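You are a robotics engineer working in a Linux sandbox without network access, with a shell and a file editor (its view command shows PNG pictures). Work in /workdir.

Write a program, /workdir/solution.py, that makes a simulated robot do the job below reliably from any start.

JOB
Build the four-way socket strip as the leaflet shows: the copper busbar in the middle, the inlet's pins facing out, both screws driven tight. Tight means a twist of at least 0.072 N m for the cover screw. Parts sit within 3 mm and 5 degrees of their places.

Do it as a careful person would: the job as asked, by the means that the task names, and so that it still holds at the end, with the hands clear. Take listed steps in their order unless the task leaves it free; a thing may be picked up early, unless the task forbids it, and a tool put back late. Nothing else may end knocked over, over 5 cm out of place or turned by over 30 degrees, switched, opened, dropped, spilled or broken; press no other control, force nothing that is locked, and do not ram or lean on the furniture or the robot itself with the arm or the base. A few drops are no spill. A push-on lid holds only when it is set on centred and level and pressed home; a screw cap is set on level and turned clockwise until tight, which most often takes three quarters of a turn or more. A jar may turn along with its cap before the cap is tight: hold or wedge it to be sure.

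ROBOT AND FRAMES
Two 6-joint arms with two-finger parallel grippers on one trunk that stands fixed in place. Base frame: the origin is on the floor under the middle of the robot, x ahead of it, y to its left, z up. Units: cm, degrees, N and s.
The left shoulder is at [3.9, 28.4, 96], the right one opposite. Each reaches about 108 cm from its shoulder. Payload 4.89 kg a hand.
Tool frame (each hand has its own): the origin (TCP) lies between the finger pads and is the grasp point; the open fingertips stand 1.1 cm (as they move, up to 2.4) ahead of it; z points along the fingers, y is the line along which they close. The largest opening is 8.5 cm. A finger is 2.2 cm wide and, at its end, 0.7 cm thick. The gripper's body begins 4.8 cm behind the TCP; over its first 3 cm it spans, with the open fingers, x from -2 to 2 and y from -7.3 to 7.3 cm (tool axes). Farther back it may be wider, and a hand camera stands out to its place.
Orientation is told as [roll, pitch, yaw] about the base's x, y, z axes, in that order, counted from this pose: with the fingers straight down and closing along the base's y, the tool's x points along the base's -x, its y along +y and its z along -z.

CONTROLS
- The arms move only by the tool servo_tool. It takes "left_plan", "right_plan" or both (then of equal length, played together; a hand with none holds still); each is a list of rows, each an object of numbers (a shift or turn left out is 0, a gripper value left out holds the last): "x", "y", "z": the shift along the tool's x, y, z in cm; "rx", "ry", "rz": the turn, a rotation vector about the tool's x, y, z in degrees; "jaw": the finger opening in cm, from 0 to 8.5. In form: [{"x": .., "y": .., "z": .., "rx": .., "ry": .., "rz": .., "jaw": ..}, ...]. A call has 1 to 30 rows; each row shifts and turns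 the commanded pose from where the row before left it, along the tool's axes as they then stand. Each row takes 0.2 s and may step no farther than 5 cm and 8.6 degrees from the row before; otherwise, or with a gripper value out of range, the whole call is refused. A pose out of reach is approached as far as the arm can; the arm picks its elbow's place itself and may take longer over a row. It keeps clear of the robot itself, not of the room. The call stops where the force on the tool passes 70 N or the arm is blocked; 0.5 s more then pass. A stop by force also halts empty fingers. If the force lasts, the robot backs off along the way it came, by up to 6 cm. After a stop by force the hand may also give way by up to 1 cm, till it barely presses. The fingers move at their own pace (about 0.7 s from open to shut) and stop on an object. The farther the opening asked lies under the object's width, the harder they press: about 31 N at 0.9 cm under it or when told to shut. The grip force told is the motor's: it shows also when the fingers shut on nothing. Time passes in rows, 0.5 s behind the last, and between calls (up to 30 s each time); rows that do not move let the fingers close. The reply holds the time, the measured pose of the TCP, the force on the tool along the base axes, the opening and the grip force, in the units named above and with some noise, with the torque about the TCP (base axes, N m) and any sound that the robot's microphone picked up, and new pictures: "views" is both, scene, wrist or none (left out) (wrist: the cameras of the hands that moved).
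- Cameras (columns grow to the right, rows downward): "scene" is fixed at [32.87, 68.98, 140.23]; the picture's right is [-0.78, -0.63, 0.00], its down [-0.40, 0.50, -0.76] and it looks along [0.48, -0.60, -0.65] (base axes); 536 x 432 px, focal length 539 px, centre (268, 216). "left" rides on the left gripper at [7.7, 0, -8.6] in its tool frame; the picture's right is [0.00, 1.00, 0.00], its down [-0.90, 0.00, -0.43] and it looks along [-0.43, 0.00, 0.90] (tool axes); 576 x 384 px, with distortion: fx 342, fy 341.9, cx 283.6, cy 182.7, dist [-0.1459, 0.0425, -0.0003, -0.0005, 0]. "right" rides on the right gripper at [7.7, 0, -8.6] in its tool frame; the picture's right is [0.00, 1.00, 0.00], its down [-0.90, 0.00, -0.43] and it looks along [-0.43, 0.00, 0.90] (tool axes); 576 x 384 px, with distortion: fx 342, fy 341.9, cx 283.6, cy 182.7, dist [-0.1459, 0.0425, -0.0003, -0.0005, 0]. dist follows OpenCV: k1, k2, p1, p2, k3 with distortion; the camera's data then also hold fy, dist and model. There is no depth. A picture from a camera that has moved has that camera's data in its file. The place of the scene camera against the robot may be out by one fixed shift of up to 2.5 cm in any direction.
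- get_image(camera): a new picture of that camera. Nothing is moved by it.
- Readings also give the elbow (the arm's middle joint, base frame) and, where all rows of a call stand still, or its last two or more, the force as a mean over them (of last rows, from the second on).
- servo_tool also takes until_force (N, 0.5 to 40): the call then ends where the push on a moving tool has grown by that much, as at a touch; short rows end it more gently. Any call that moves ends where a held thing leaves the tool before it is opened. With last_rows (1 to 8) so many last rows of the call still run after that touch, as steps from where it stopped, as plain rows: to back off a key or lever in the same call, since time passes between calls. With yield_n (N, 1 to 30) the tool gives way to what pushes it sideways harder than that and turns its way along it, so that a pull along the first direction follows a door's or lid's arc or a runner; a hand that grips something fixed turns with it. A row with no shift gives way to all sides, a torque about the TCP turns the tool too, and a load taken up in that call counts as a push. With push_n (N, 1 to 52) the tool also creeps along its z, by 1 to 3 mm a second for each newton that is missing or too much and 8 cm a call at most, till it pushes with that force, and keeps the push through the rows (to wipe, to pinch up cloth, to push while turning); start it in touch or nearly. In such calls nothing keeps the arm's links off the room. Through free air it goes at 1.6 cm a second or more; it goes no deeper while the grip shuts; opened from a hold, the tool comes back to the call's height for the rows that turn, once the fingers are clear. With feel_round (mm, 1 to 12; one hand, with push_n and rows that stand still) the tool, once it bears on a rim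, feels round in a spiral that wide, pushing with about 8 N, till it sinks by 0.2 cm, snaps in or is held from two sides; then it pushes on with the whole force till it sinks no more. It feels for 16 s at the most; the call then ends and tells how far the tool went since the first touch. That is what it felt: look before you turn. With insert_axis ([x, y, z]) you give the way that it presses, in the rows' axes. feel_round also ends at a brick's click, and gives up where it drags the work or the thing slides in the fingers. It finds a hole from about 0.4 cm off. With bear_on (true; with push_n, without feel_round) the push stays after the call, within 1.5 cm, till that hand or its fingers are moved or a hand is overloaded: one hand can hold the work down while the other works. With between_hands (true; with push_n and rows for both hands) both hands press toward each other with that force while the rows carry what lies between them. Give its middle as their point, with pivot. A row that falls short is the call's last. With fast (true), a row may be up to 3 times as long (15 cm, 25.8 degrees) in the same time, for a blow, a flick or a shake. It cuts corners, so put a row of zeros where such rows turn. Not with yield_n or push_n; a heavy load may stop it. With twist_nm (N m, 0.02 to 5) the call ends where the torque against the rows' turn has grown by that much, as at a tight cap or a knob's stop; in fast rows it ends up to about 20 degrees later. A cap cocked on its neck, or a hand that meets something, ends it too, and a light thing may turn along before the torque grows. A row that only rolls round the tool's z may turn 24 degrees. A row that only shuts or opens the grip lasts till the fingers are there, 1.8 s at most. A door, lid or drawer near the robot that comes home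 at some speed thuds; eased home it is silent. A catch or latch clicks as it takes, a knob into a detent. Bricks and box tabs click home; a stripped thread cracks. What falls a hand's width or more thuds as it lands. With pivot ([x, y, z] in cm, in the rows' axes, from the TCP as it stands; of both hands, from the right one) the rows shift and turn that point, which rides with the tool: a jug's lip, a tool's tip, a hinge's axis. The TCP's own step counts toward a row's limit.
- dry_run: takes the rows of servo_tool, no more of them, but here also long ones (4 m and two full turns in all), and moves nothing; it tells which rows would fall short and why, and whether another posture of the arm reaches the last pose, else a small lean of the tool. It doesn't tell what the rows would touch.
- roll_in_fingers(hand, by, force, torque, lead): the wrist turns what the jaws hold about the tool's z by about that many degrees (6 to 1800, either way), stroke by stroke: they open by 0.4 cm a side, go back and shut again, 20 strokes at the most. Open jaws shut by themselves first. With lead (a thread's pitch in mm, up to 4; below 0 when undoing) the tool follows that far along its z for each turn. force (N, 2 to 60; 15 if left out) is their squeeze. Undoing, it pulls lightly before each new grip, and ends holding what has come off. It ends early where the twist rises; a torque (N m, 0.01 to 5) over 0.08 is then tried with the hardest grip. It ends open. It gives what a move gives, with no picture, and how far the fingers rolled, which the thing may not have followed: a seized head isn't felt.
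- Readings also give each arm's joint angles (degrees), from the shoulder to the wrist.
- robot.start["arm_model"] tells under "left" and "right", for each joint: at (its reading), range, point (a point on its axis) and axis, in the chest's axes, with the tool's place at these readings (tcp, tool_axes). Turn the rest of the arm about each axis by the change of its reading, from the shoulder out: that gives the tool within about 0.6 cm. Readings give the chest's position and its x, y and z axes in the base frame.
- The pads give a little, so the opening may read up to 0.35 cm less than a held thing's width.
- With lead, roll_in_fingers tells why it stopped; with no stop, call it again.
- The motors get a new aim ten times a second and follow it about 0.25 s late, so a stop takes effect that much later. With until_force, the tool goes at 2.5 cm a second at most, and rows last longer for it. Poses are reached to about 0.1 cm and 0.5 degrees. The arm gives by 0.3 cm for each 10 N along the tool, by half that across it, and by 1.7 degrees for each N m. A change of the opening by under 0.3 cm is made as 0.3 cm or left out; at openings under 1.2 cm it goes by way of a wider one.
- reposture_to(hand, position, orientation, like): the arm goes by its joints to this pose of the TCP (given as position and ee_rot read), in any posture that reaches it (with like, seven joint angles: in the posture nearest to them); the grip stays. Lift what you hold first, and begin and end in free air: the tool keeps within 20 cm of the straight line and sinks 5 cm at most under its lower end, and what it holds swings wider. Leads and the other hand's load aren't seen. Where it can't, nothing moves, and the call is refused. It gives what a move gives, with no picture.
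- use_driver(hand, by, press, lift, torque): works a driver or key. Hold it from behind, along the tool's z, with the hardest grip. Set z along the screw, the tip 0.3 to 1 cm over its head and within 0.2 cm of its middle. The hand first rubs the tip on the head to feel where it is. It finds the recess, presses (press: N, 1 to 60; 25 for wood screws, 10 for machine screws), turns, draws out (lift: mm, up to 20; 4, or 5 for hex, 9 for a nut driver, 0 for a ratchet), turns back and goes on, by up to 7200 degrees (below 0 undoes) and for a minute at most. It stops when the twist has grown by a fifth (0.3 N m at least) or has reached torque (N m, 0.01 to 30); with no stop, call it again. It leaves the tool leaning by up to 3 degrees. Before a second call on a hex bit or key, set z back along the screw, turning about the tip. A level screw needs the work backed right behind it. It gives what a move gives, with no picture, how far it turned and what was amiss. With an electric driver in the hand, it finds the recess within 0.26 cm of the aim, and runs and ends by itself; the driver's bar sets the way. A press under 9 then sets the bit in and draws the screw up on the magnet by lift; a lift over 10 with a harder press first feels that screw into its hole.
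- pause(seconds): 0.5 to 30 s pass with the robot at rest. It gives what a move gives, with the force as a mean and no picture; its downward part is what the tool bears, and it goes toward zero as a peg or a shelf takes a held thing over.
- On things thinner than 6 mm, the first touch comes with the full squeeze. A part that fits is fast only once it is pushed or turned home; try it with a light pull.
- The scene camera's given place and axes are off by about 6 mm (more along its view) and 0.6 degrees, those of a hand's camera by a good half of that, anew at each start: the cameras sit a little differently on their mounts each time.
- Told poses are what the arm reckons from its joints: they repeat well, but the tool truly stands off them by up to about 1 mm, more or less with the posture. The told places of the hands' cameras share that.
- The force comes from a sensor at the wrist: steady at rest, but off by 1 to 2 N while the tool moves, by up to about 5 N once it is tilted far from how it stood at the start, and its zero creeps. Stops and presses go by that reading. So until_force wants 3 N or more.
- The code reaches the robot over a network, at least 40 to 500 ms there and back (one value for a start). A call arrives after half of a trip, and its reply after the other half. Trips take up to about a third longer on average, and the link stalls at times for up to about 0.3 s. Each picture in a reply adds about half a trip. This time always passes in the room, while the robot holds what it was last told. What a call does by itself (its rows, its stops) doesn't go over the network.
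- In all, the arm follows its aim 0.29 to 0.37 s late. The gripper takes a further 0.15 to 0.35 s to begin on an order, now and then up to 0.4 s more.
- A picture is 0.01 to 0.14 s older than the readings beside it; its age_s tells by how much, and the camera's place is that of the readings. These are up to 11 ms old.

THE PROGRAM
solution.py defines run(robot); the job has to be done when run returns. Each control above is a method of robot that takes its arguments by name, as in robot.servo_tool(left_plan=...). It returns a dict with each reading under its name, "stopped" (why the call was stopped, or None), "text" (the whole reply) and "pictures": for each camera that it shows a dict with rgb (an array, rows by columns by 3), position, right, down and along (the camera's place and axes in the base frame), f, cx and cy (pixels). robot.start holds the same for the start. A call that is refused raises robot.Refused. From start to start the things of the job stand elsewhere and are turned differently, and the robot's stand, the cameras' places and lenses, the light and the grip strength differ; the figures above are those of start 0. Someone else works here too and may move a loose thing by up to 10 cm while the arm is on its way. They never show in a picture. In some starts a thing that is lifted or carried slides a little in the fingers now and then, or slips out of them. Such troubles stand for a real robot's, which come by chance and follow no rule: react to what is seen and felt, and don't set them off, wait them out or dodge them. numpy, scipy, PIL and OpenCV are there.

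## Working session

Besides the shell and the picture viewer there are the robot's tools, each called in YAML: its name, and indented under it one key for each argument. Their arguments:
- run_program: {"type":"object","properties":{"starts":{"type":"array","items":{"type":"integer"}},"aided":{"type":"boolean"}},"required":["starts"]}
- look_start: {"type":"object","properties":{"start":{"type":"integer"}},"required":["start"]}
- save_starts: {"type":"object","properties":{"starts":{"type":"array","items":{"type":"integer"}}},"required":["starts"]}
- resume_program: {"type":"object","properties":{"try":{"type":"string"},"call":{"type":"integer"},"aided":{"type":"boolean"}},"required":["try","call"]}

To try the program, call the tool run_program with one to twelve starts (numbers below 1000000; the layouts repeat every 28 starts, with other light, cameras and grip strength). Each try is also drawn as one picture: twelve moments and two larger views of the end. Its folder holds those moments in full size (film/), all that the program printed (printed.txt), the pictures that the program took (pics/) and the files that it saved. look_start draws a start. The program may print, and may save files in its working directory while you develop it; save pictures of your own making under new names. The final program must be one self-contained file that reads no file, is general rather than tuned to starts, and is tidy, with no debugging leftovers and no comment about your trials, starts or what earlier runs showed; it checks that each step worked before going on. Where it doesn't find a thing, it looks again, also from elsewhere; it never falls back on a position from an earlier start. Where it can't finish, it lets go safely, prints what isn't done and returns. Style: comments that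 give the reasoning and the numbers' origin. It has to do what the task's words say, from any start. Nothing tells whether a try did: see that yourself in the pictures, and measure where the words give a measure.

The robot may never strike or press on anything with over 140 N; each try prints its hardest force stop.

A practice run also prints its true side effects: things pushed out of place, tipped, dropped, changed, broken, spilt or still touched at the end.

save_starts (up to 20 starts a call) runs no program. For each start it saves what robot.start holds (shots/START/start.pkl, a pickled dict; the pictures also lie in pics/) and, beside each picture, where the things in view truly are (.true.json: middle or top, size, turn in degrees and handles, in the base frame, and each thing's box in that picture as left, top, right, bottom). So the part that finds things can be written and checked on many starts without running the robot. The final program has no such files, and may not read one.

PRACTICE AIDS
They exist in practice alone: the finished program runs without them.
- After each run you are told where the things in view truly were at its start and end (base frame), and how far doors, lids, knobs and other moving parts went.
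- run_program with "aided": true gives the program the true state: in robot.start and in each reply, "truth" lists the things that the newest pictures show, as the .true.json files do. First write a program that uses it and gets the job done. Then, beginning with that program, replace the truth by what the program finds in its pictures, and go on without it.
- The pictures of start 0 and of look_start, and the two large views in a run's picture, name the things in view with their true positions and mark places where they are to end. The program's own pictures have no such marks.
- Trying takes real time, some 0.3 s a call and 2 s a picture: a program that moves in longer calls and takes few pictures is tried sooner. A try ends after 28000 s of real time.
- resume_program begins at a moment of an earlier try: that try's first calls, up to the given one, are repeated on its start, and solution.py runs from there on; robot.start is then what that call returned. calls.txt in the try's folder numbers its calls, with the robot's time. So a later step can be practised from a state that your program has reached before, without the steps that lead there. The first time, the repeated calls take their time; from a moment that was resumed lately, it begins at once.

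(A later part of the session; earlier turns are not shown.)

run_program:
  starts: [28,31,34,37,45,48,50,53]

```text
start 28: the program ran to its end; ended at 2982 s after 1116 calls; force stops 0; side effects: none; picture: runs/026_start28/film.png
truly, at the start (base frame, cm): strip base middle [76.9, 6.6, 75.7], turned -95.0 degrees; brass busbar middle [64.5, 37.6, 75.2], turned -92.0 degrees; copper busbar middle [85.8, 28.8, 74.8], turned 176.0 degrees; brass busbar middle [68.1, 37.6, 75.2], turned -92.0 degrees; socket insert middle [80.8, 46.0, 75.1], turned 136.0 degrees; safety shutter middle [67.9, -41.9, 74.5], turned -32.0 degrees; socket insert middle [84.9, 36.0, 75.1], turned 180.0 degrees; safety shutter middle [62.6, 7.9, 74.5], turned -84.0 degrees; socket insert middle [68.8, 16.4, 75.1], turned 10.0 degrees; safety shutter middle [105.0, -25.4, 74.5], turned -93.0 degrees; socket insert middle [94.5, 35.2, 75.1], turned -29.0 degrees; safety shutter middle [76.5, -22.0, 74.5], turned -64.0 degrees; power inlet middle [69.5, -35.9, 75.2], turned -32.0 degrees; overload cutout middle [81.6, -24.0, 75.8], turned 178.0 degrees; surge block middle [62.7, -6.9, 75.1], turned 127.0 degrees; rocker unit middle [61.2, -27.6, 75.9], turned -62.0 degrees
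truly, at the end (base frame, cm): strip base middle [76.9, 6.6, 75.7], turned -95.0 degrees; brass busbar middle [64.5, 37.6, 75.2], turned -92.0 degrees; copper busbar middle [85.8, 28.8, 74.8], turned 176.0 degrees; brass busbar middle [68.1, 37.6, 75.2], turned -92.0 degrees; socket insert middle [80.8, 46.0, 75.1], turned 136.0 degrees; safety shutter middle [67.9, -41.9, 74.5], turned -32.0 degrees; socket insert middle [84.9, 36.0, 75.1], turned 180.0 degrees; safety shutter middle [62.6, 7.9, 74.5], turned -84.0 degrees; socket insert middle [68.8, 16.4, 75.1], turned 10.0 degrees; safety shutter middle [105.0, -25.4, 74.5], turned -93.0 degrees; socket insert middle [94.5, 35.2, 75.1], turned -29.0 degrees; safety shutter middle [76.5, -22.0, 74.5], turned -64.0 degrees; power inlet middle [69.5, -35.9, 75.2], turned -32.0 degrees; overload cutout middle [81.6, -24.0, 75.8], turned 178.0 degrees; surge block middle [62.7, -6.9, 75.1], turned 127.0 degrees; rocker unit middle [61.2, -27.6, 75.9], turned -62.0 degrees
Giving up, since the base is nowhere to be seen. Not done: finding the parts, fitting the brass busbar, fitting the brass busbar, fitting the copper busbar, fitting the insert, fitting the insert, fitting the insert, fitting the insert, fitting the shutter, fitting the shutter, fitting the shutter, fitting the shutter, fitting the surge block, fitting the cutout, fitting the pilot lens, fitting the inlet, fitting the rocker, fitting the cover, setting a screw in, setting a screw in, driving a screw, driving a screw, putting the screwdriver back.
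end 2981.9 1116 503

start 31: the program ran to its end; ended at 2996 s after 951 calls; force stops 0; side effects: way driver is still touched; picture: runs/026_start31/film.png
truly, at the start (base frame, cm): strip base middle [76.9, -21.5, 75.7], turned -89.0 degrees; brass busbar middle [74.5, 12.0, 75.2], turned -71.0 degrees; copper busbar middle [81.3, 14.4, 75.2], turned -71.0 degrees; brass busbar middle [77.9, 13.2, 75.2], turned -71.0 degrees; socket insert middle [65.6, 2.1, 75.1], turned 160.0 degrees; safety shutter middle [67.6, -30.3, 74.5], turned 114.0 degrees; socket insert middle [91.7, 9.4, 75.1], turned 4.0 degrees; safety shutter middle [101.1, -36.5, 74.5], turned -52.0 degrees; socket insert middle [65.3, -6.1, 75.1], turned -17.0 degrees; safety shutter middle [66.8, -62.6, 74.5], turned -139.0 degrees; socket insert middle [64.2, 23.6, 75.1], turned 38.0 degrees; safety shutter middle [62.1, -36.6, 74.5], turned -54.0 degrees; power inlet middle [60.7, -28.0, 75.2], turned -77.0 degrees; overload cutout middle [81.4, -41.0, 75.8], turned 29.0 degrees; surge block middle [69.6, -40.9, 75.1], turned 37.0 degrees; rocker unit middle [76.1, -46.0, 75.9], turned 10.0 degrees
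truly, at the end (base frame, cm): strip base middle [76.6, -21.4, 75.7], turned -89.0 degrees; power inlet middle [76.3, -6.4, 75.6], turned -89.0 degrees; rocker unit middle [76.4, -12.2, 76.3], turned 91.0 degrees; strip cover middle [76.6, -21.4, 76.2], turned -89.0 degrees; cover screw middle [76.5, -15.2, 76.9], turned -141.0 degrees; cross screwdriver middle [39.5, -48.1, 101.0], turned 0.0 degrees
Giving up, since the screwdriver has slid in the fingers. Not done: driving a screw, putting the screwdriver back.
The hands are not clear, since the screwdriver has slid in the fingers.
end 2996.3 951 212

start 34: the program ran to its end; ended at 1950 s after 640 calls; force stops 0; side effects: none; picture: runs/026_start34/film.png
truly, at the start (base frame, cm): strip base middle [81.4, -1.5, 75.7], turned -92.0 degrees; brass busbar middle [65.4, 24.2, 75.2], turned -80.0 degrees; copper busbar middle [91.7, 44.7, 74.8], turned 75.0 degrees; brass busbar middle [68.9, 24.8, 75.2], turned -80.0 degrees; socket insert middle [89.0, 20.2, 75.1], turned -159.0 degrees; safety shutter middle [70.8, -32.3, 74.5], turned 112.0 degrees; socket insert middle [83.7, 43.1, 75.1], turned -57.0 degrees; safety shutter middle [69.9, -20.4, 74.5], turned -89.0 degrees; socket insert middle [66.0, 8.1, 75.1], turned 61.0 degrees; safety shutter middle [73.9, 10.8, 74.5], turned 57.0 degrees; socket insert middle [92.4, 28.0, 75.1], turned -100.0 degrees; safety shutter middle [81.5, -21.9, 74.5], turned -78.0 degrees; power inlet middle [69.4, -37.5, 75.2], turned -18.0 degrees; overload cutout middle [87.7, -2.9, 75.8], turned 79.0 degrees; surge block middle [85.9, -22.2, 75.1], turned 39.0 degrees; rocker unit middle [70.5, -25.8, 75.9], turned -165.0 degrees
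truly, at the end (base frame, cm): strip base middle [81.3, -1.6, 75.7], turned -92.0 degrees; safety shutter middle [81.2, -8.5, 76.9], turned 88.0 degrees; safety shutter middle [81.3, -4.2, 76.9], turned -92.0 degrees; safety shutter middle [81.4, 0.2, 76.9], turned 88.0 degrees; safety shutter middle [81.1, -12.9, 76.9], turned -92.0 degrees; overload cutout middle [80.4, 10.6, 76.2], turned 89.0 degrees; rocker unit middle [81.6, 7.6, 76.3], turned -92.0 degrees; pilot lens middle [79.8, 4.6, 76.2], turned -150.0 degrees; strip cover middle [81.4, -1.6, 76.2], turned -92.0 degrees; cover screw middle [81.5, 4.6, 76.9], turned -117.0 degrees
end 1949.6 640 153

start 37: the program ran to its end; ended at 1964 s after 641 calls; force stops 0; side effects: none; picture: runs/026_start37/film.png
truly, at the start (base frame, cm): strip base middle [74.6, -8.1, 75.7], turned -92.0 degrees; brass busbar middle [66.6, 23.5, 75.2], turned -85.0 degrees; copper busbar middle [82.1, 14.6, 74.8], turned 33.0 degrees; brass busbar middle [70.2, 23.8, 75.2], turned -85.0 degrees; socket insert middle [64.6, 4.9, 75.1], turned 34.0 degrees; safety shutter middle [59.1, -19.0, 74.5], turned -175.0 degrees; socket insert middle [90.3, 38.4, 75.1], turned -6.0 degrees; safety shutter middle [99.3, -30.3, 74.5], turned -120.0 degrees; socket insert middle [59.7, 18.0, 75.1], turned 1.0 degrees; safety shutter middle [80.3, -28.9, 74.5], turned 93.0 degrees; socket insert middle [82.1, 25.7, 75.1], turned -164.0 degrees; safety shutter middle [63.0, -36.8, 74.5], turned -122.0 degrees; power inlet middle [71.6, -29.2, 75.2], turned -159.0 degrees; overload cutout middle [65.8, -46.6, 75.8], turned 161.0 degrees; surge block middle [72.8, -41.9, 75.1], turned 57.0 degrees; rocker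 unit middle [58.8, -31.0, 75.9], turned -166.0 degrees
truly, at the end (base frame, cm): strip base middle [74.3, -8.4, 75.7], turned -92.0 degrees; socket insert middle [73.8, -19.8, 75.5], turned 88.0 degrees; safety shutter middle [73.8, -19.8, 76.9], turned -92.0 degrees; socket insert middle [74.3, -11.0, 75.5], turned -92.0 degrees; safety shutter middle [74.4, -6.6, 76.9], turned -92.0 degrees; socket insert middle [74.0, -15.4, 75.5], turned -93.0 degrees; safety shutter middle [74.0, -15.4, 76.9], turned 87.0 degrees; socket insert middle [74.4, -6.6, 75.5], turned 88.0 degrees; safety shutter middle [74.3, -11.0, 76.9], turned -92.0 degrees; power inlet middle [75.0, 6.6, 75.6], turned -93.0 degrees; overload cutout middle [73.5, 3.9, 76.2], turned -92.0 degrees; surge block middle [76.1, 3.8, 75.5], turned 87.0 degrees; rocker unit middle [74.7, 0.8, 76.3], turned -92.0 degrees; pilot lens middle [72.9, -2.1, 76.2], turned 167.0 degrees; strip cover middle [74.3, -8.4, 76.2], turned -92.0 degrees; cover screw middle [74.6, -2.2, 76.9], turned -106.0 degrees
end 1963.8 641 159

start 45: the program ran to its end; ended at 3801 s after 1434 calls; force stops 1, the hardest at 147 N; side effects: none; picture: runs/026_start45/film.png
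truly, at the start (base frame, cm): strip base middle [84.3, -14.9, 75.7], turned -90.0 degrees; brass busbar middle [74.2, 13.9, 75.2], turned -99.0 degrees; copper busbar middle [108.0, 19.9, 74.8], turned -77.0 degrees; brass busbar middle [77.7, 13.4, 75.2], turned -99.0 degrees; socket insert middle [65.2, 10.6, 75.1], turned -176.0 degrees; safety shutter middle [68.6, -40.5, 74.5], turned 63.0 degrees; socket insert middle [93.1, 7.8, 75.1], turned -8.0 degrees; safety shutter middle [69.1, -24.4, 74.5], turned -136.0 degrees; socket insert middle [68.7, 28.4, 75.1], turned 37.0 degrees; safety shutter middle [84.8, -37.7, 74.5], turned -132.0 degrees; socket insert middle [70.6, -0.8, 75.1], turned 129.0 degrees; safety shutter middle [75.8, -47.9, 74.5], turned -110.0 degrees; power inlet middle [76.9, -39.8, 75.2], turned 44.0 degrees; overload cutout middle [85.8, -45.2, 75.8], turned 97.0 degrees; surge block middle [73.7, -17.4, 75.1], turned -2.0 degrees; rocker unit middle [99.4, -34.8, 75.9], turned 108.0 degrees
truly, at the end (base frame, cm): strip base middle [84.7, -15.0, 75.7], turned -89.0 degrees; power inlet middle [84.4, -0.1, 75.9], turned -89.0 degrees; overload cutout middle [83.4, -2.9, 76.3], turned 91.0 degrees; rocker unit middle [84.6, -5.9, 76.4], turned 91.0 degrees; strip cover middle [85.1, -15.0, 76.5], turned -89.0 degrees; cover screw middle [98.8, -22.7, 74.3], turned 8.0 degrees
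Giving up, since the screw is nowhere to be seen. Not done: setting a screw in, setting a screw in, driving a screw, driving a screw, putting the screwdriver back.
end 3800.6 1434 528

start 48: the program ran to its end; ended at 5184 s after 1905 calls; force stops 0; side effects: way sheath was pushed out of place; way driver is still touched; picture: runs/026_start48/film.png
truly, at the start (base frame, cm): strip base middle [87.0, 2.8, 75.7], turned 86.0 degrees; brass busbar middle [75.5, 34.3, 75.2], turned -95.0 degrees; copper busbar middle [82.7, 33.7, 75.2], turned -95.0 degrees; brass busbar middle [79.1, 34.0, 75.2], turned -95.0 degrees; socket insert middle [70.9, 8.5, 75.1], turned -155.0 degrees; safety shutter middle [71.6, -34.6, 74.5], turned 175.0 degrees; socket insert middle [106.1, 20.2, 75.1], turned 160.0 degrees; safety shutter middle [77.5, -45.6, 74.5], turned -49.0 degrees; socket insert middle [78.1, 9.4, 75.1], turned -92.0 degrees; safety shutter middle [72.5, -6.7, 74.5], turned -154.0 degrees; socket insert middle [91.9, 42.2, 75.1], turned -177.0 degrees; safety shutter middle [81.3, -31.6, 74.5], turned -61.0 degrees; power inlet middle [76.6, -37.1, 75.2], turned -93.0 degrees; overload cutout middle [71.9, -17.5, 75.8], turned -123.0 degrees; surge block middle [79.0, -6.4, 75.1], turned -3.0 degrees; rocker unit middle [75.7, 2.0, 75.9], turned -79.0 degrees
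truly, at the end (base frame, cm): strip base middle [75.0, -8.8, 75.7], turned 87.0 degrees; safety shutter middle [75.7, 2.6, 76.9], turned -94.0 degrees; safety shutter middle [75.4, -1.8, 76.9], turned -93.0 degrees; safety shutter middle [75.1, -6.1, 76.9], turned -93.0 degrees; safety shutter middle [74.8, -10.6, 76.9], turned -93.0 degrees; power inlet middle [74.1, -23.7, 75.6], turned 87.0 degrees; rocker unit middle [74.4, -18.0, 76.3], turned -93.0 degrees; strip cover middle [75.0, -8.8, 76.2], turned 86.0 degrees; cover screw middle [75.8, 5.9, 77.4], turned 179.0 degrees; cover screw middle [74.6, -15.0, 76.9], turned 114.0 degrees; cross screwdriver middle [41.0, -47.8, 102.6], turned -132.0 degrees
Giving up, since the screwdriver has slid in the fingers. Not done: driving a screw, driving a screw, putting the screwdriver back.
The hands are not clear, since the screwdriver has slid in the fingers.
end 5184.3 1905 547

start 50: the program ran to its end; ended at 1919 s after 594 calls; force stops 0; side effects: none; picture: runs/026_start50/film.png
truly, at the start (base frame, cm): strip base middle [71.8, -11.6, 75.7], turned 81.0 degrees; brass busbar middle [62.4, 23.3, 75.2], turned -94.0 degrees; copper busbar middle [103.3, 20.5, 74.8], turned 163.0 degrees; brass busbar middle [75.1, 23.3, 74.8], turned -102.0 degrees; socket insert middle [85.0, 16.1, 75.1], turned 105.0 degrees; safety shutter middle [81.4, -19.6, 74.5], turned -172.0 degrees; socket insert middle [84.2, 38.3, 75.1], turned -149.0 degrees; safety shutter middle [64.0, -41.8, 74.5], turned -113.0 degrees; socket insert middle [83.1, 26.0, 75.1], turned 133.0 degrees; safety shutter middle [61.3, -7.3, 74.5], turned 76.0 degrees; socket insert middle [71.2, 39.8, 75.1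], turned -42.0 degrees; safety shutter middle [70.1, -38.9, 74.5], turned -95.0 degrees; power inlet middle [73.7, -44.0, 75.2], turned -119.0 degrees; overload cutout middle [96.3, -38.5, 75.8], turned -88.0 degrees; surge block middle [68.3, -30.5, 75.1], turned -22.0 degrees; rocker unit middle [94.2, -24.2, 75.9], turned 49.0 degrees
truly, at the end (base frame, cm): strip base middle [71.3, -12.3, 75.7], turned 83.0 degrees; safety shutter middle [71.1, -14.0, 76.9], turned -97.0 degrees; safety shutter middle [71.6, -9.7, 76.9], turned -97.0 degrees; rocker unit middle [70.2, -21.4, 76.3], turned 83.0 degrees; pilot lens middle [72.2, -18.7, 76.2], turned -92.0 degrees; strip cover middle [71.3, -12.3, 76.2], turned 83.0 degrees; cover screw middle [73.1, 2.3, 76.9], turned 72.0 degrees; cover screw middle [70.5, -18.5, 76.9], turned 37.0 degrees
end 1919.2 594 148

start 53: the program ran to its end; ended at 3513 s after 1326 calls; force stops 0; side effects: none; picture: runs/026_start53/film.png
truly, at the start (base frame, cm): strip base middle [76.8, -6.2, 75.7], turned -90.0 degrees; brass busbar middle [61.4, 28.2, 74.8], turned -89.0 degrees; copper busbar middle [85.7, 13.7, 74.8], turned -9.0 degrees; brass busbar middle [68.8, 24.0, 75.2], turned -90.0 degrees; socket insert middle [77.9, 35.9, 75.1], turned 83.0 degrees; safety shutter middle [67.9, 1.7, 74.5], turned 168.0 degrees; socket insert middle [66.8, 9.4, 75.1], turned 111.0 degrees; safety shutter middle [69.4, -12.6, 74.5], turned -103.0 degrees; socket insert middle [97.4, 38.3, 75.1], turned 29.0 degrees; safety shutter middle [65.0, -25.7, 74.5], turned -6.0 degrees; socket insert middle [93.1, 19.2, 75.1], turned 179.0 degrees; safety shutter middle [67.7, -34.3, 74.5], turned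 -115.0 degrees; power inlet middle [71.1, -29.3, 75.2], turned 20.0 degrees; overload cutout middle [58.4, -23.7, 75.8], turned -146.0 degrees; surge block middle [78.6, -27.2, 75.1], turned -175.0 degrees; rocker unit middle [69.3, -18.4, 75.9], turned 124.0 degrees
truly, at the end (base frame, cm): strip base middle [74.8, -6.2, 75.7], turned -99.0 degrees; power inlet middle [77.1, 8.6, 75.6], turned -99.0 degrees; overload cutout middle [75.5, 6.0, 76.3], turned -99.0 degrees; rocker unit middle [76.1, 2.9, 76.3], turned 81.0 degrees; strip cover middle [75.0, -6.3, 76.4], turned -99.0 degrees; cover screw middle [95.0, -28.4, 74.3], turned 157.0 degrees; cover screw middle [85.7, -42.7, 74.3], turned -106.0 degrees; cross screwdriver middle [78.4, -47.3, 81.9], turned -90.0 degrees
Giving up, since the base is nowhere to be seen. Not done: fitting the cover, setting a screw in, setting a screw in, driving a screw, driving a screw, putting the screwdriver back.
end 3513.0 1326 497
```

```bash
cd /workdir; for s in 28 31 34 37 45 48 50 53; do echo "== $s"; grep -E "SETBACK|=== step" runs/026_start$s/log.txt | awk '/=== step/{st=$NF; next}{ $1="";  print "s" st, $0}' | cut -c1-150 | awk '{k=$0; sub(/^s[0-9]+ +c[0-9]+ p[0-9]+/,"",k); if(k==p){n++}else{if(n)print "   (x" n " more)"; n=0; print}; p=k}END{if(n)print "   (x" n " more)"}'; done
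```

```text
== 28
s  c85 p38 SETBACK the base is nowhere to be seen
s  c158 p71 SETBACK the base is nowhere to be seen
s  c231 p104 SETBACK the base is nowhere to be seen
s  c304 p137 SETBACK the base is nowhere to be seen
s  c377 p170 SETBACK the base is nowhere to be seen
s  c450 p203 SETBACK the base is nowhere to be seen
s  c523 p236 SETBACK the base is nowhere to be seen
s  c596 p269 SETBACK the base is nowhere to be seen
s  c669 p302 SETBACK the base is nowhere to be seen
s  c742 p335 SETBACK the base is nowhere to be seen
s  c815 p368 SETBACK the base is nowhere to be seen
s  c888 p401 SETBACK the base is nowhere to be seen
s  c961 p434 SETBACK the base is nowhere to be seen
s  c1040 p470 SETBACK the base is nowhere to be seen
s  c1113 p503 SETBACK the base is nowhere to be seen
== 31
s21  c606 p144 SETBACK the screw does not come tight
s21  c616 p146 SETBACK the hand met something on its way down
   (x1 more)
s21  c671 p154 SETBACK the screwdriver does not go into its seat
   (x3 more)
s21  c815 p177 SETBACK the screwdriver does not sit as it should
s21  c906 p202 SETBACK the screwdriver does not go into its seat
s21  c925 p206 SETBACK the screwdriver has slid in the fingers
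   (x5 more)
== 34
== 37
== 45
s8  c246 p65 SETBACK the shutter is not in the jaws as it should be
s9  c304 p77 SETBACK stopped in row 8 (right hand): the held thing left the tool; the commanded pose is now the measured one
s12  c406 p101 SETBACK stopped in row 6 (right hand): the held thing left the tool; the commanded pose is now the measured one
s12  c414 p104 SETBACK no hand can take the surge block where it lies
s18  c575 p147 SETBACK the screw is no longer where it was
s18  c582 p150 SETBACK no hand can take the screw where it lies
s18  c612 p156 SETBACK stopped in row 1 (right hand): the force on the tool passed its limit at 147 N (the readings are from after the stop); the comm
s18  c680 p186 SETBACK the screw is nowhere to be seen
   (x11 more)
== 48
s2  c78 p27 SETBACK stopped in row 7 (left hand): the held thing left the tool; the commanded pose is now the measured one
s2  c133 p47 SETBACK the brass busbar does not sit as it should
s8  c310 p88 SETBACK stopped in row 5 (right hand): the held thing left the tool; the commanded pose is now the measured one
s15  c524 p135 SETBACK stopped in row 19 (right hand): the held thing left the tool; the commanded pose is now the measured one
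s15  c540 p139 SETBACK stopped in row 5 (right hand): the held thing left the tool; the commanded pose is now the measured one
s17  c641 p163 SETBACK stopped in row 7 (right hand): the held thing left the tool; the commanded pose is now the measured one
s19  c737 p185 SETBACK the screw is not in the jaws as it should be
s19  c792 p196 SETBACK the screw does not sit as it should
s19  c822 p210 SETBACK no hand can take the screw where it lies
   (x3 more)
s19  c993 p284 SETBACK the screw is not in the jaws as it should be
s19  c1072 p320 SETBACK the screw is nowhere to be seen
   (x2 more)
s19  c1305 p420 SETBACK the screw does not sit as it should
s19  c1386 p454 SETBACK the screw is not in the jaws as it should be
s19  c1421 p460 SETBACK the screw has slid in the fingers
s20  c1486 p472 SETBACK the screw does not come tight
   (x1 more)
s20  c1585 p490 SETBACK the screwdriver does not go into its seat
   (x4 more)
s20  c1787 p521 SETBACK the screwdriver does not sit as it should
s20  c1831 p532 SETBACK the screwdriver has slid in the fingers
   (x6 more)
== 50
== 53
s9  c253 p70 SETBACK the shutter has slid in the fingers
s17  c486 p129 SETBACK the base is no longer where it was
s17  c543 p146 SETBACK the cover does not sit as it should
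s17  c604 p173 SETBACK the base is nowhere to be seen
   (x12 more)
```

```bash
cd /workdir && ls && wc -l src/*.py && cat src/10_geometry.py src/20_shapes.py
```

```text
__pycache__
dev
pics
runs
shots
solution.py
src
start0
survey
tmp
tools_montage.py
   99 src/10_geometry.py
  143 src/20_shapes.py
  121 src/30_kinds.py
  352 src/40_views.py
  170 src/50_hands.py
  252 src/60_bench.py
  105 src/70_grasps.py
  309 src/80_worker.py
  306 src/90_job.py
 1857 total
import functools
import itertools
import math
from typing import NamedTuple

import cv2
import numpy as np
from scipy import ndimage
from scipy.spatial import ConvexHull, KDTree
from scipy.spatial.transform import Rotation

# ---------------------------------------------------------------------------------------------
# Poses: 4 x 4 matrices, lengths in cm, angles in degrees
# ---------------------------------------------------------------------------------------------

AXES = X, Y, UP = np.eye(3)
FINGERS_DOWN = np.diag([-1.0, 1.0, -1.0, 1.0])  # the tool's axes at roll = pitch = yaw = 0


def pose(shift=(0, 0, 0), turn=(0, 0, 0)):
    """The pose with this origin and this rotation vector."""
    T = np.eye(4)
    T[:3, :3] = cv2.Rodrigues(np.radians(np.array(turn, float)))[0]
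    T[:3, 3] = shift
    return T


def flat(x, y, z, yaw=0.0):
    return pose((x, y, z), (0, 0, yaw))


def framed(x, y, z, origin):
    """The pose with these axes, made exactly square."""
    T = pose(origin)
    left, _, right = np.linalg.svd(np.c_[x, y, z])
    T[:3, :3] = left @ right
    return T


def inverse(T):
    undone = np.eye(4)
    undone[:3, :3] = T[:3, :3].T
    undone[:3, 3] = -T[:3, :3].T @ T[:3, 3]
    return undone


def apply(T, points):
    return np.asarray(points, float) @ T[:3, :3].T + T[:3, 3]


def shifted(T, by):
    """T moved along the axes of the frame that it is given in."""
    return pose(by) @ T


def raised(T, by):
    return shifted(T, by * UP)


def turned(T, turn, about):
    """T turned by a rotation vector about a point, both in the frame that it is given in."""
    return pose(about, turn) @ pose(-np.asarray(about)) @ T


def on_the_way(start, goal, count):
    """That many poses on the straight way after `start`, up to `goal`."""
    turn, shift = rotvec(inverse(start) @ goal), goal[:3, 3] - start[:3, 3]
    return [shifted(start @ pose(turn=turn * k / count), shift * k / count) for k in range(1, count + 1)]


def rotvec(T):
    return Rotation.from_matrix(T[:3, :3]).as_rotvec(degrees=True)


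def yaw_of(T):
    return math.degrees(math.atan2(T[1, 0], T[0, 0]))


def wrap(angle, period=360.0):
    return (angle + period / 2) % period - period / 2


def length(v):
    return np.linalg.norm(v, axis=-1)


def unit(v):
    v = np.asarray(v, float)
    return v / np.maximum(length(v), 1e-9)[..., None]


def angle_between(a, b):
    return math.degrees(math.acos(np.clip(unit(a) @ unit(b), -1, 1)))


def turn_between(a, b):
    """The shortest rotation vector that takes direction a to direction b."""
    axis = np.cross(a, b)
    return angle_between(a, b) * (unit(axis) if length(axis) > 1e-6 else X)


# ---------------------------------------------------------------------------------------------
# Colours
# ---------------------------------------------------------------------------------------------

# A colour is told relative to the bench's green mat around it, which cancels the light and the
# camera's cast: (log red/green, log blue/green, log brightness). Each paint is a line through
# this space, measured from faces in shadow to faces in glare, and a tolerance of its hue.
PAINTS = {
    "mat": (0.07, [(0, 0, -0.7), (0, 0, 0.1), (0.04, 0.02, 0.3)]),
    "black": (0.09, [(0, 0, -1.0), (-0.05, -0.02, -1.5), (0.07, 0.05, -1.9), (0.1, 0.05, -1.1), (0.35, 0.16, -0.9),
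                     (0.35, 0.16, -0.1)]),
    "grey": (0.06, [(0.25, 0.15, -0.7), (0.31, 0.2, -0.2), (0.32, 0.18, 0.6)]),
    "white": (0.07, [(0.22, 0.12, -0.1), (0.33, 0.16, 0.6), (0.33, 0.14, 1.2)]),
    "steel": (0.07, [(0.2, 0.09, -0.5), (0.25, 0.12, 0.2), (0.33, 0.15, 0.8)]),
    "cream": (0.06, [(0.3, -0.05, -0.3), (0.35, -0.03, 0.2), (0.44, 0.01, 0.65), (0.41, 0.03, 1.0)]),
    "brass": (0.11, [(0.85, -1.15, -1.1), (0.75, -0.75, -0.7), (0.35, -0.65, -0.6), (0.55, -0.45, 0.2),
                     (0.4, -0.27, 0.8)]),
    "copper": (0.10, [(1.2, -0.6, -1.1), (0.68, -0.43, -0.9), (0.95, -0.3, -0.1), (0.72, -0.15, 0.3),
                      (0.6, -0.12, 0.7)]),
    "wood": (0.10, [(0.6, -0.5, -1.5), (0.95, -0.3, -0.7), (0.75, -0.14, -0.2), (0.62, -0.04, 0.05),
                    (0.6, -0.12, -0.5), (0.65, -0.2, -1.0)]),
    "red": (0.15, [(1.9, 0, -1.4), (1.4, -0.04, -0.8), (1.8, 0.05, -0.2), (1.3, 0.11, 0.25), (1.0, 0.1, 0.45)]),
    "orange": (0.12, [(1.0, -1.4, -0.6), (0.91, -1.15, 0.15), (0.85, -0.7, 0.45), (0.75, -0.42, 0.65)]),
    "yellow": (0.15, [(0.62, -2.0, -0.9), (0.62, -1.7, -0.1), (0.55, -0.7, 0.55)]),
    "blue": (0.14, [(-0.45, 0.62, -1.1), (-0.45, 0.65, -0.5), (-0.2, 0.62, 0.15), (0, 0.52, 0.5)]),
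    "green": (0.12, [(-0.95, -0.53, -1.1), (-0.85, -0.52, -0.55), (-0.5, -0.38, -0.05), (-0.3, -0.25, 0.2)]),
}
PAINT_NUMBER = {name: number for number, name in enumerate(PAINTS)}
COLOUR_LOW, COLOUR_STEP, COLOUR_CELLS = np.array([-1.3, -2.2, -2.0]), np.array([0.04, 0.04, 0.1]), (88, 80, 34)


def paint_table():
    """How well each cell of the colour space goes with each paint, from 0 to 1."""
    cells = COLOUR_LOW + COLOUR_STEP * np.indices(COLOUR_CELLS).reshape(3, -1).T
    table = []
    for hue_tolerance, line in PAINTS.values():
        scale = 1 / np.array([hue_tolerance, hue_tolerance, 0.15])
        nearest = np.inf
        for a, b in zip(line * scale, line[1:] * scale):
            along = np.clip((cells * scale - a) @ (b - a) / length(b - a) ** 2, 0, 1)
            nearest = np.minimum(nearest, length(cells * scale - a - along[:, None] * (b - a)))
        table.append(1 / (1 + (nearest / 1.6) ** 4))
    return np.array(table, np.float32)


PAINT_TABLE = paint_table()


# ---------------------------------------------------------------------------------------------
# Shapes, built of upright prisms
# ---------------------------------------------------------------------------------------------


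def oblong(sx, sy, x=0.0, y=0.0):
    return np.array([[-sx, -sy], [sx, -sy], [sx, sy], [-sx, sy]]) / 2 + (x, y)


def disc(diameter, x=0.0, y=0.0, corners=20):
    angle = (np.arange(corners) + 0.5) * 2 * np.pi / corners
    return diameter / 2 * np.c_[np.cos(angle), np.sin(angle)] + (x, y)


def sides(outline):
    """Start, end and outward normal of each side of an anticlockwise outline."""
    ends = np.roll(outline, -1, axis=0)
    along = unit(ends - outline)
    return list(zip(outline, ends, np.c_[along[:, 1], -along[:, 0], np.zeros(len(along))]))


class Solid:
    """A body of prisms, each (outline, height of foot, height of top, ...)."""

    def __init__(self, prisms):
        self.planes, self.corners = [], []
        for outline, foot, top, *_ in prisms:
            normals = np.array([normal for _, _, normal in sides(outline)])
            self.planes.append((np.vstack([normals, UP, -UP]),
                                np.r_[(normals[:, :2] * outline).sum(1), top, -foot]))
            self.corners.append(np.array([[*corner, z] for z in (foot, top) for corner in outline]))
        self.hull = np.vstack(self.corners)
        self.middle = (self.hull.min(0) + self.hull.max(0)) / 2
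        self.radius = length(self.hull - self.middle).max()

    def contains(self, points):
        return np.any([(points @ normals.T < offsets).all(1) for normals, offsets in self.planes], axis=0)

    def hides(self, points, eye):
        """Which lines of sight from `points` to `eye` pass through the body."""
        hidden = np.zeros(len(points), bool)
        sight = unit(eye - points)
        near = np.flatnonzero(length(np.cross(self.middle - points, sight)) < self.radius)
        for normals, offsets in self.planes if len(near) else ():
            gap = offsets - 0.02 - points[near] @ normals.T
            rate = (eye - points[near]) @ normals.T + 1e-12
            enter = np.where(rate < 0, gap / rate, 0).max(1)
            leave = np.where(rate > 0, gap / rate, 1).min(1)
            hidden[near] |= np.maximum(enter, 0) < np.minimum(leave, 1)
        return hidden


class Shape(Solid):
    """A painted body with points along its edges. A hole is (outline, height of its rim)."""

    SPACING = 0.1
    ROUNDING = 0.07  # radius of the moulded edges

    def __init__(self, prisms, holes=()):
        super().__init__(prisms)
        self.prisms, self.holes, edges = prisms, holes, []
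        for outline, foot, top, paint in prisms:
            walls = sides(outline)
            for k, (a, b, out) in enumerate(walls):
                edges += self._edge([*a, top], [*b, top], out, UP, paint)
                edges += self._edge([*a, foot], [*b, foot], out, -UP, paint)
                edges += self._edge([*a, foot], [*a, top], out, walls[k - 1][2], paint, smooth=len(walls) > 8)
        for outline, rim in holes:
            for a, b, out in sides(outline):
                edges += self._edge([*a, rim], [*b, rim], UP, UP, prisms[0][3], brighter=out)
        edges = np.array(edges)
        points, _, face1, face2, brighter = np.split(edges[:, :15], 5, axis=1)
        # Where two prisms join, an edge of one is no edge of the whole; nor is the rim of a filled hole.
        edges = edges[~self.contains(points + 0.02 * face1 - 0.01 * face2 - 0.1 * brighter)
                      & ~self.contains(points + 0.02 * face2 - 0.01 * face1)]
        self.points, self.tangents, self.face1, self.face2, self.brighter = np.split(edges[:, :15], 5, axis=1)
        self.smooth, self.paint = edges[:, 15] > 0, edges[:, 16].astype(int)
        self.rank = np.arange(len(edges)) * 0.618034 % 1  # thins the points out evenly from afar

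    def _edge(self, a, b, face1, face2, paint, smooth=False, brighter=(0, 0, 0)):
        a, b = np.array(a, float), np.array(b, float)
        count = max(1, round(length(b - a) / self.SPACING))
        rest = np.r_[unit(b - a), face1, face2, brighter, smooth, PAINT_NUMBER[paint]]
        return [np.r_[a + (k + 0.5) / count * (b - a), rest] for k in range(count)]

    def facing(self, eye, share):
        """That share of the edge points which face `eye`, and which of them lie on an outline."""
        sight = eye - self.points
        front1, front2 = (sight * self.face1).sum(1) > 0, (sight * self.face2).sum(1) > 0
        outline = front1 != front2
        index = np.flatnonzero(np.where(self.smooth, outline, front1 | front2) & (self.rank < share))
        index = index[~self.hides(self.points[index], eye)]
        return index, outline[index]
```

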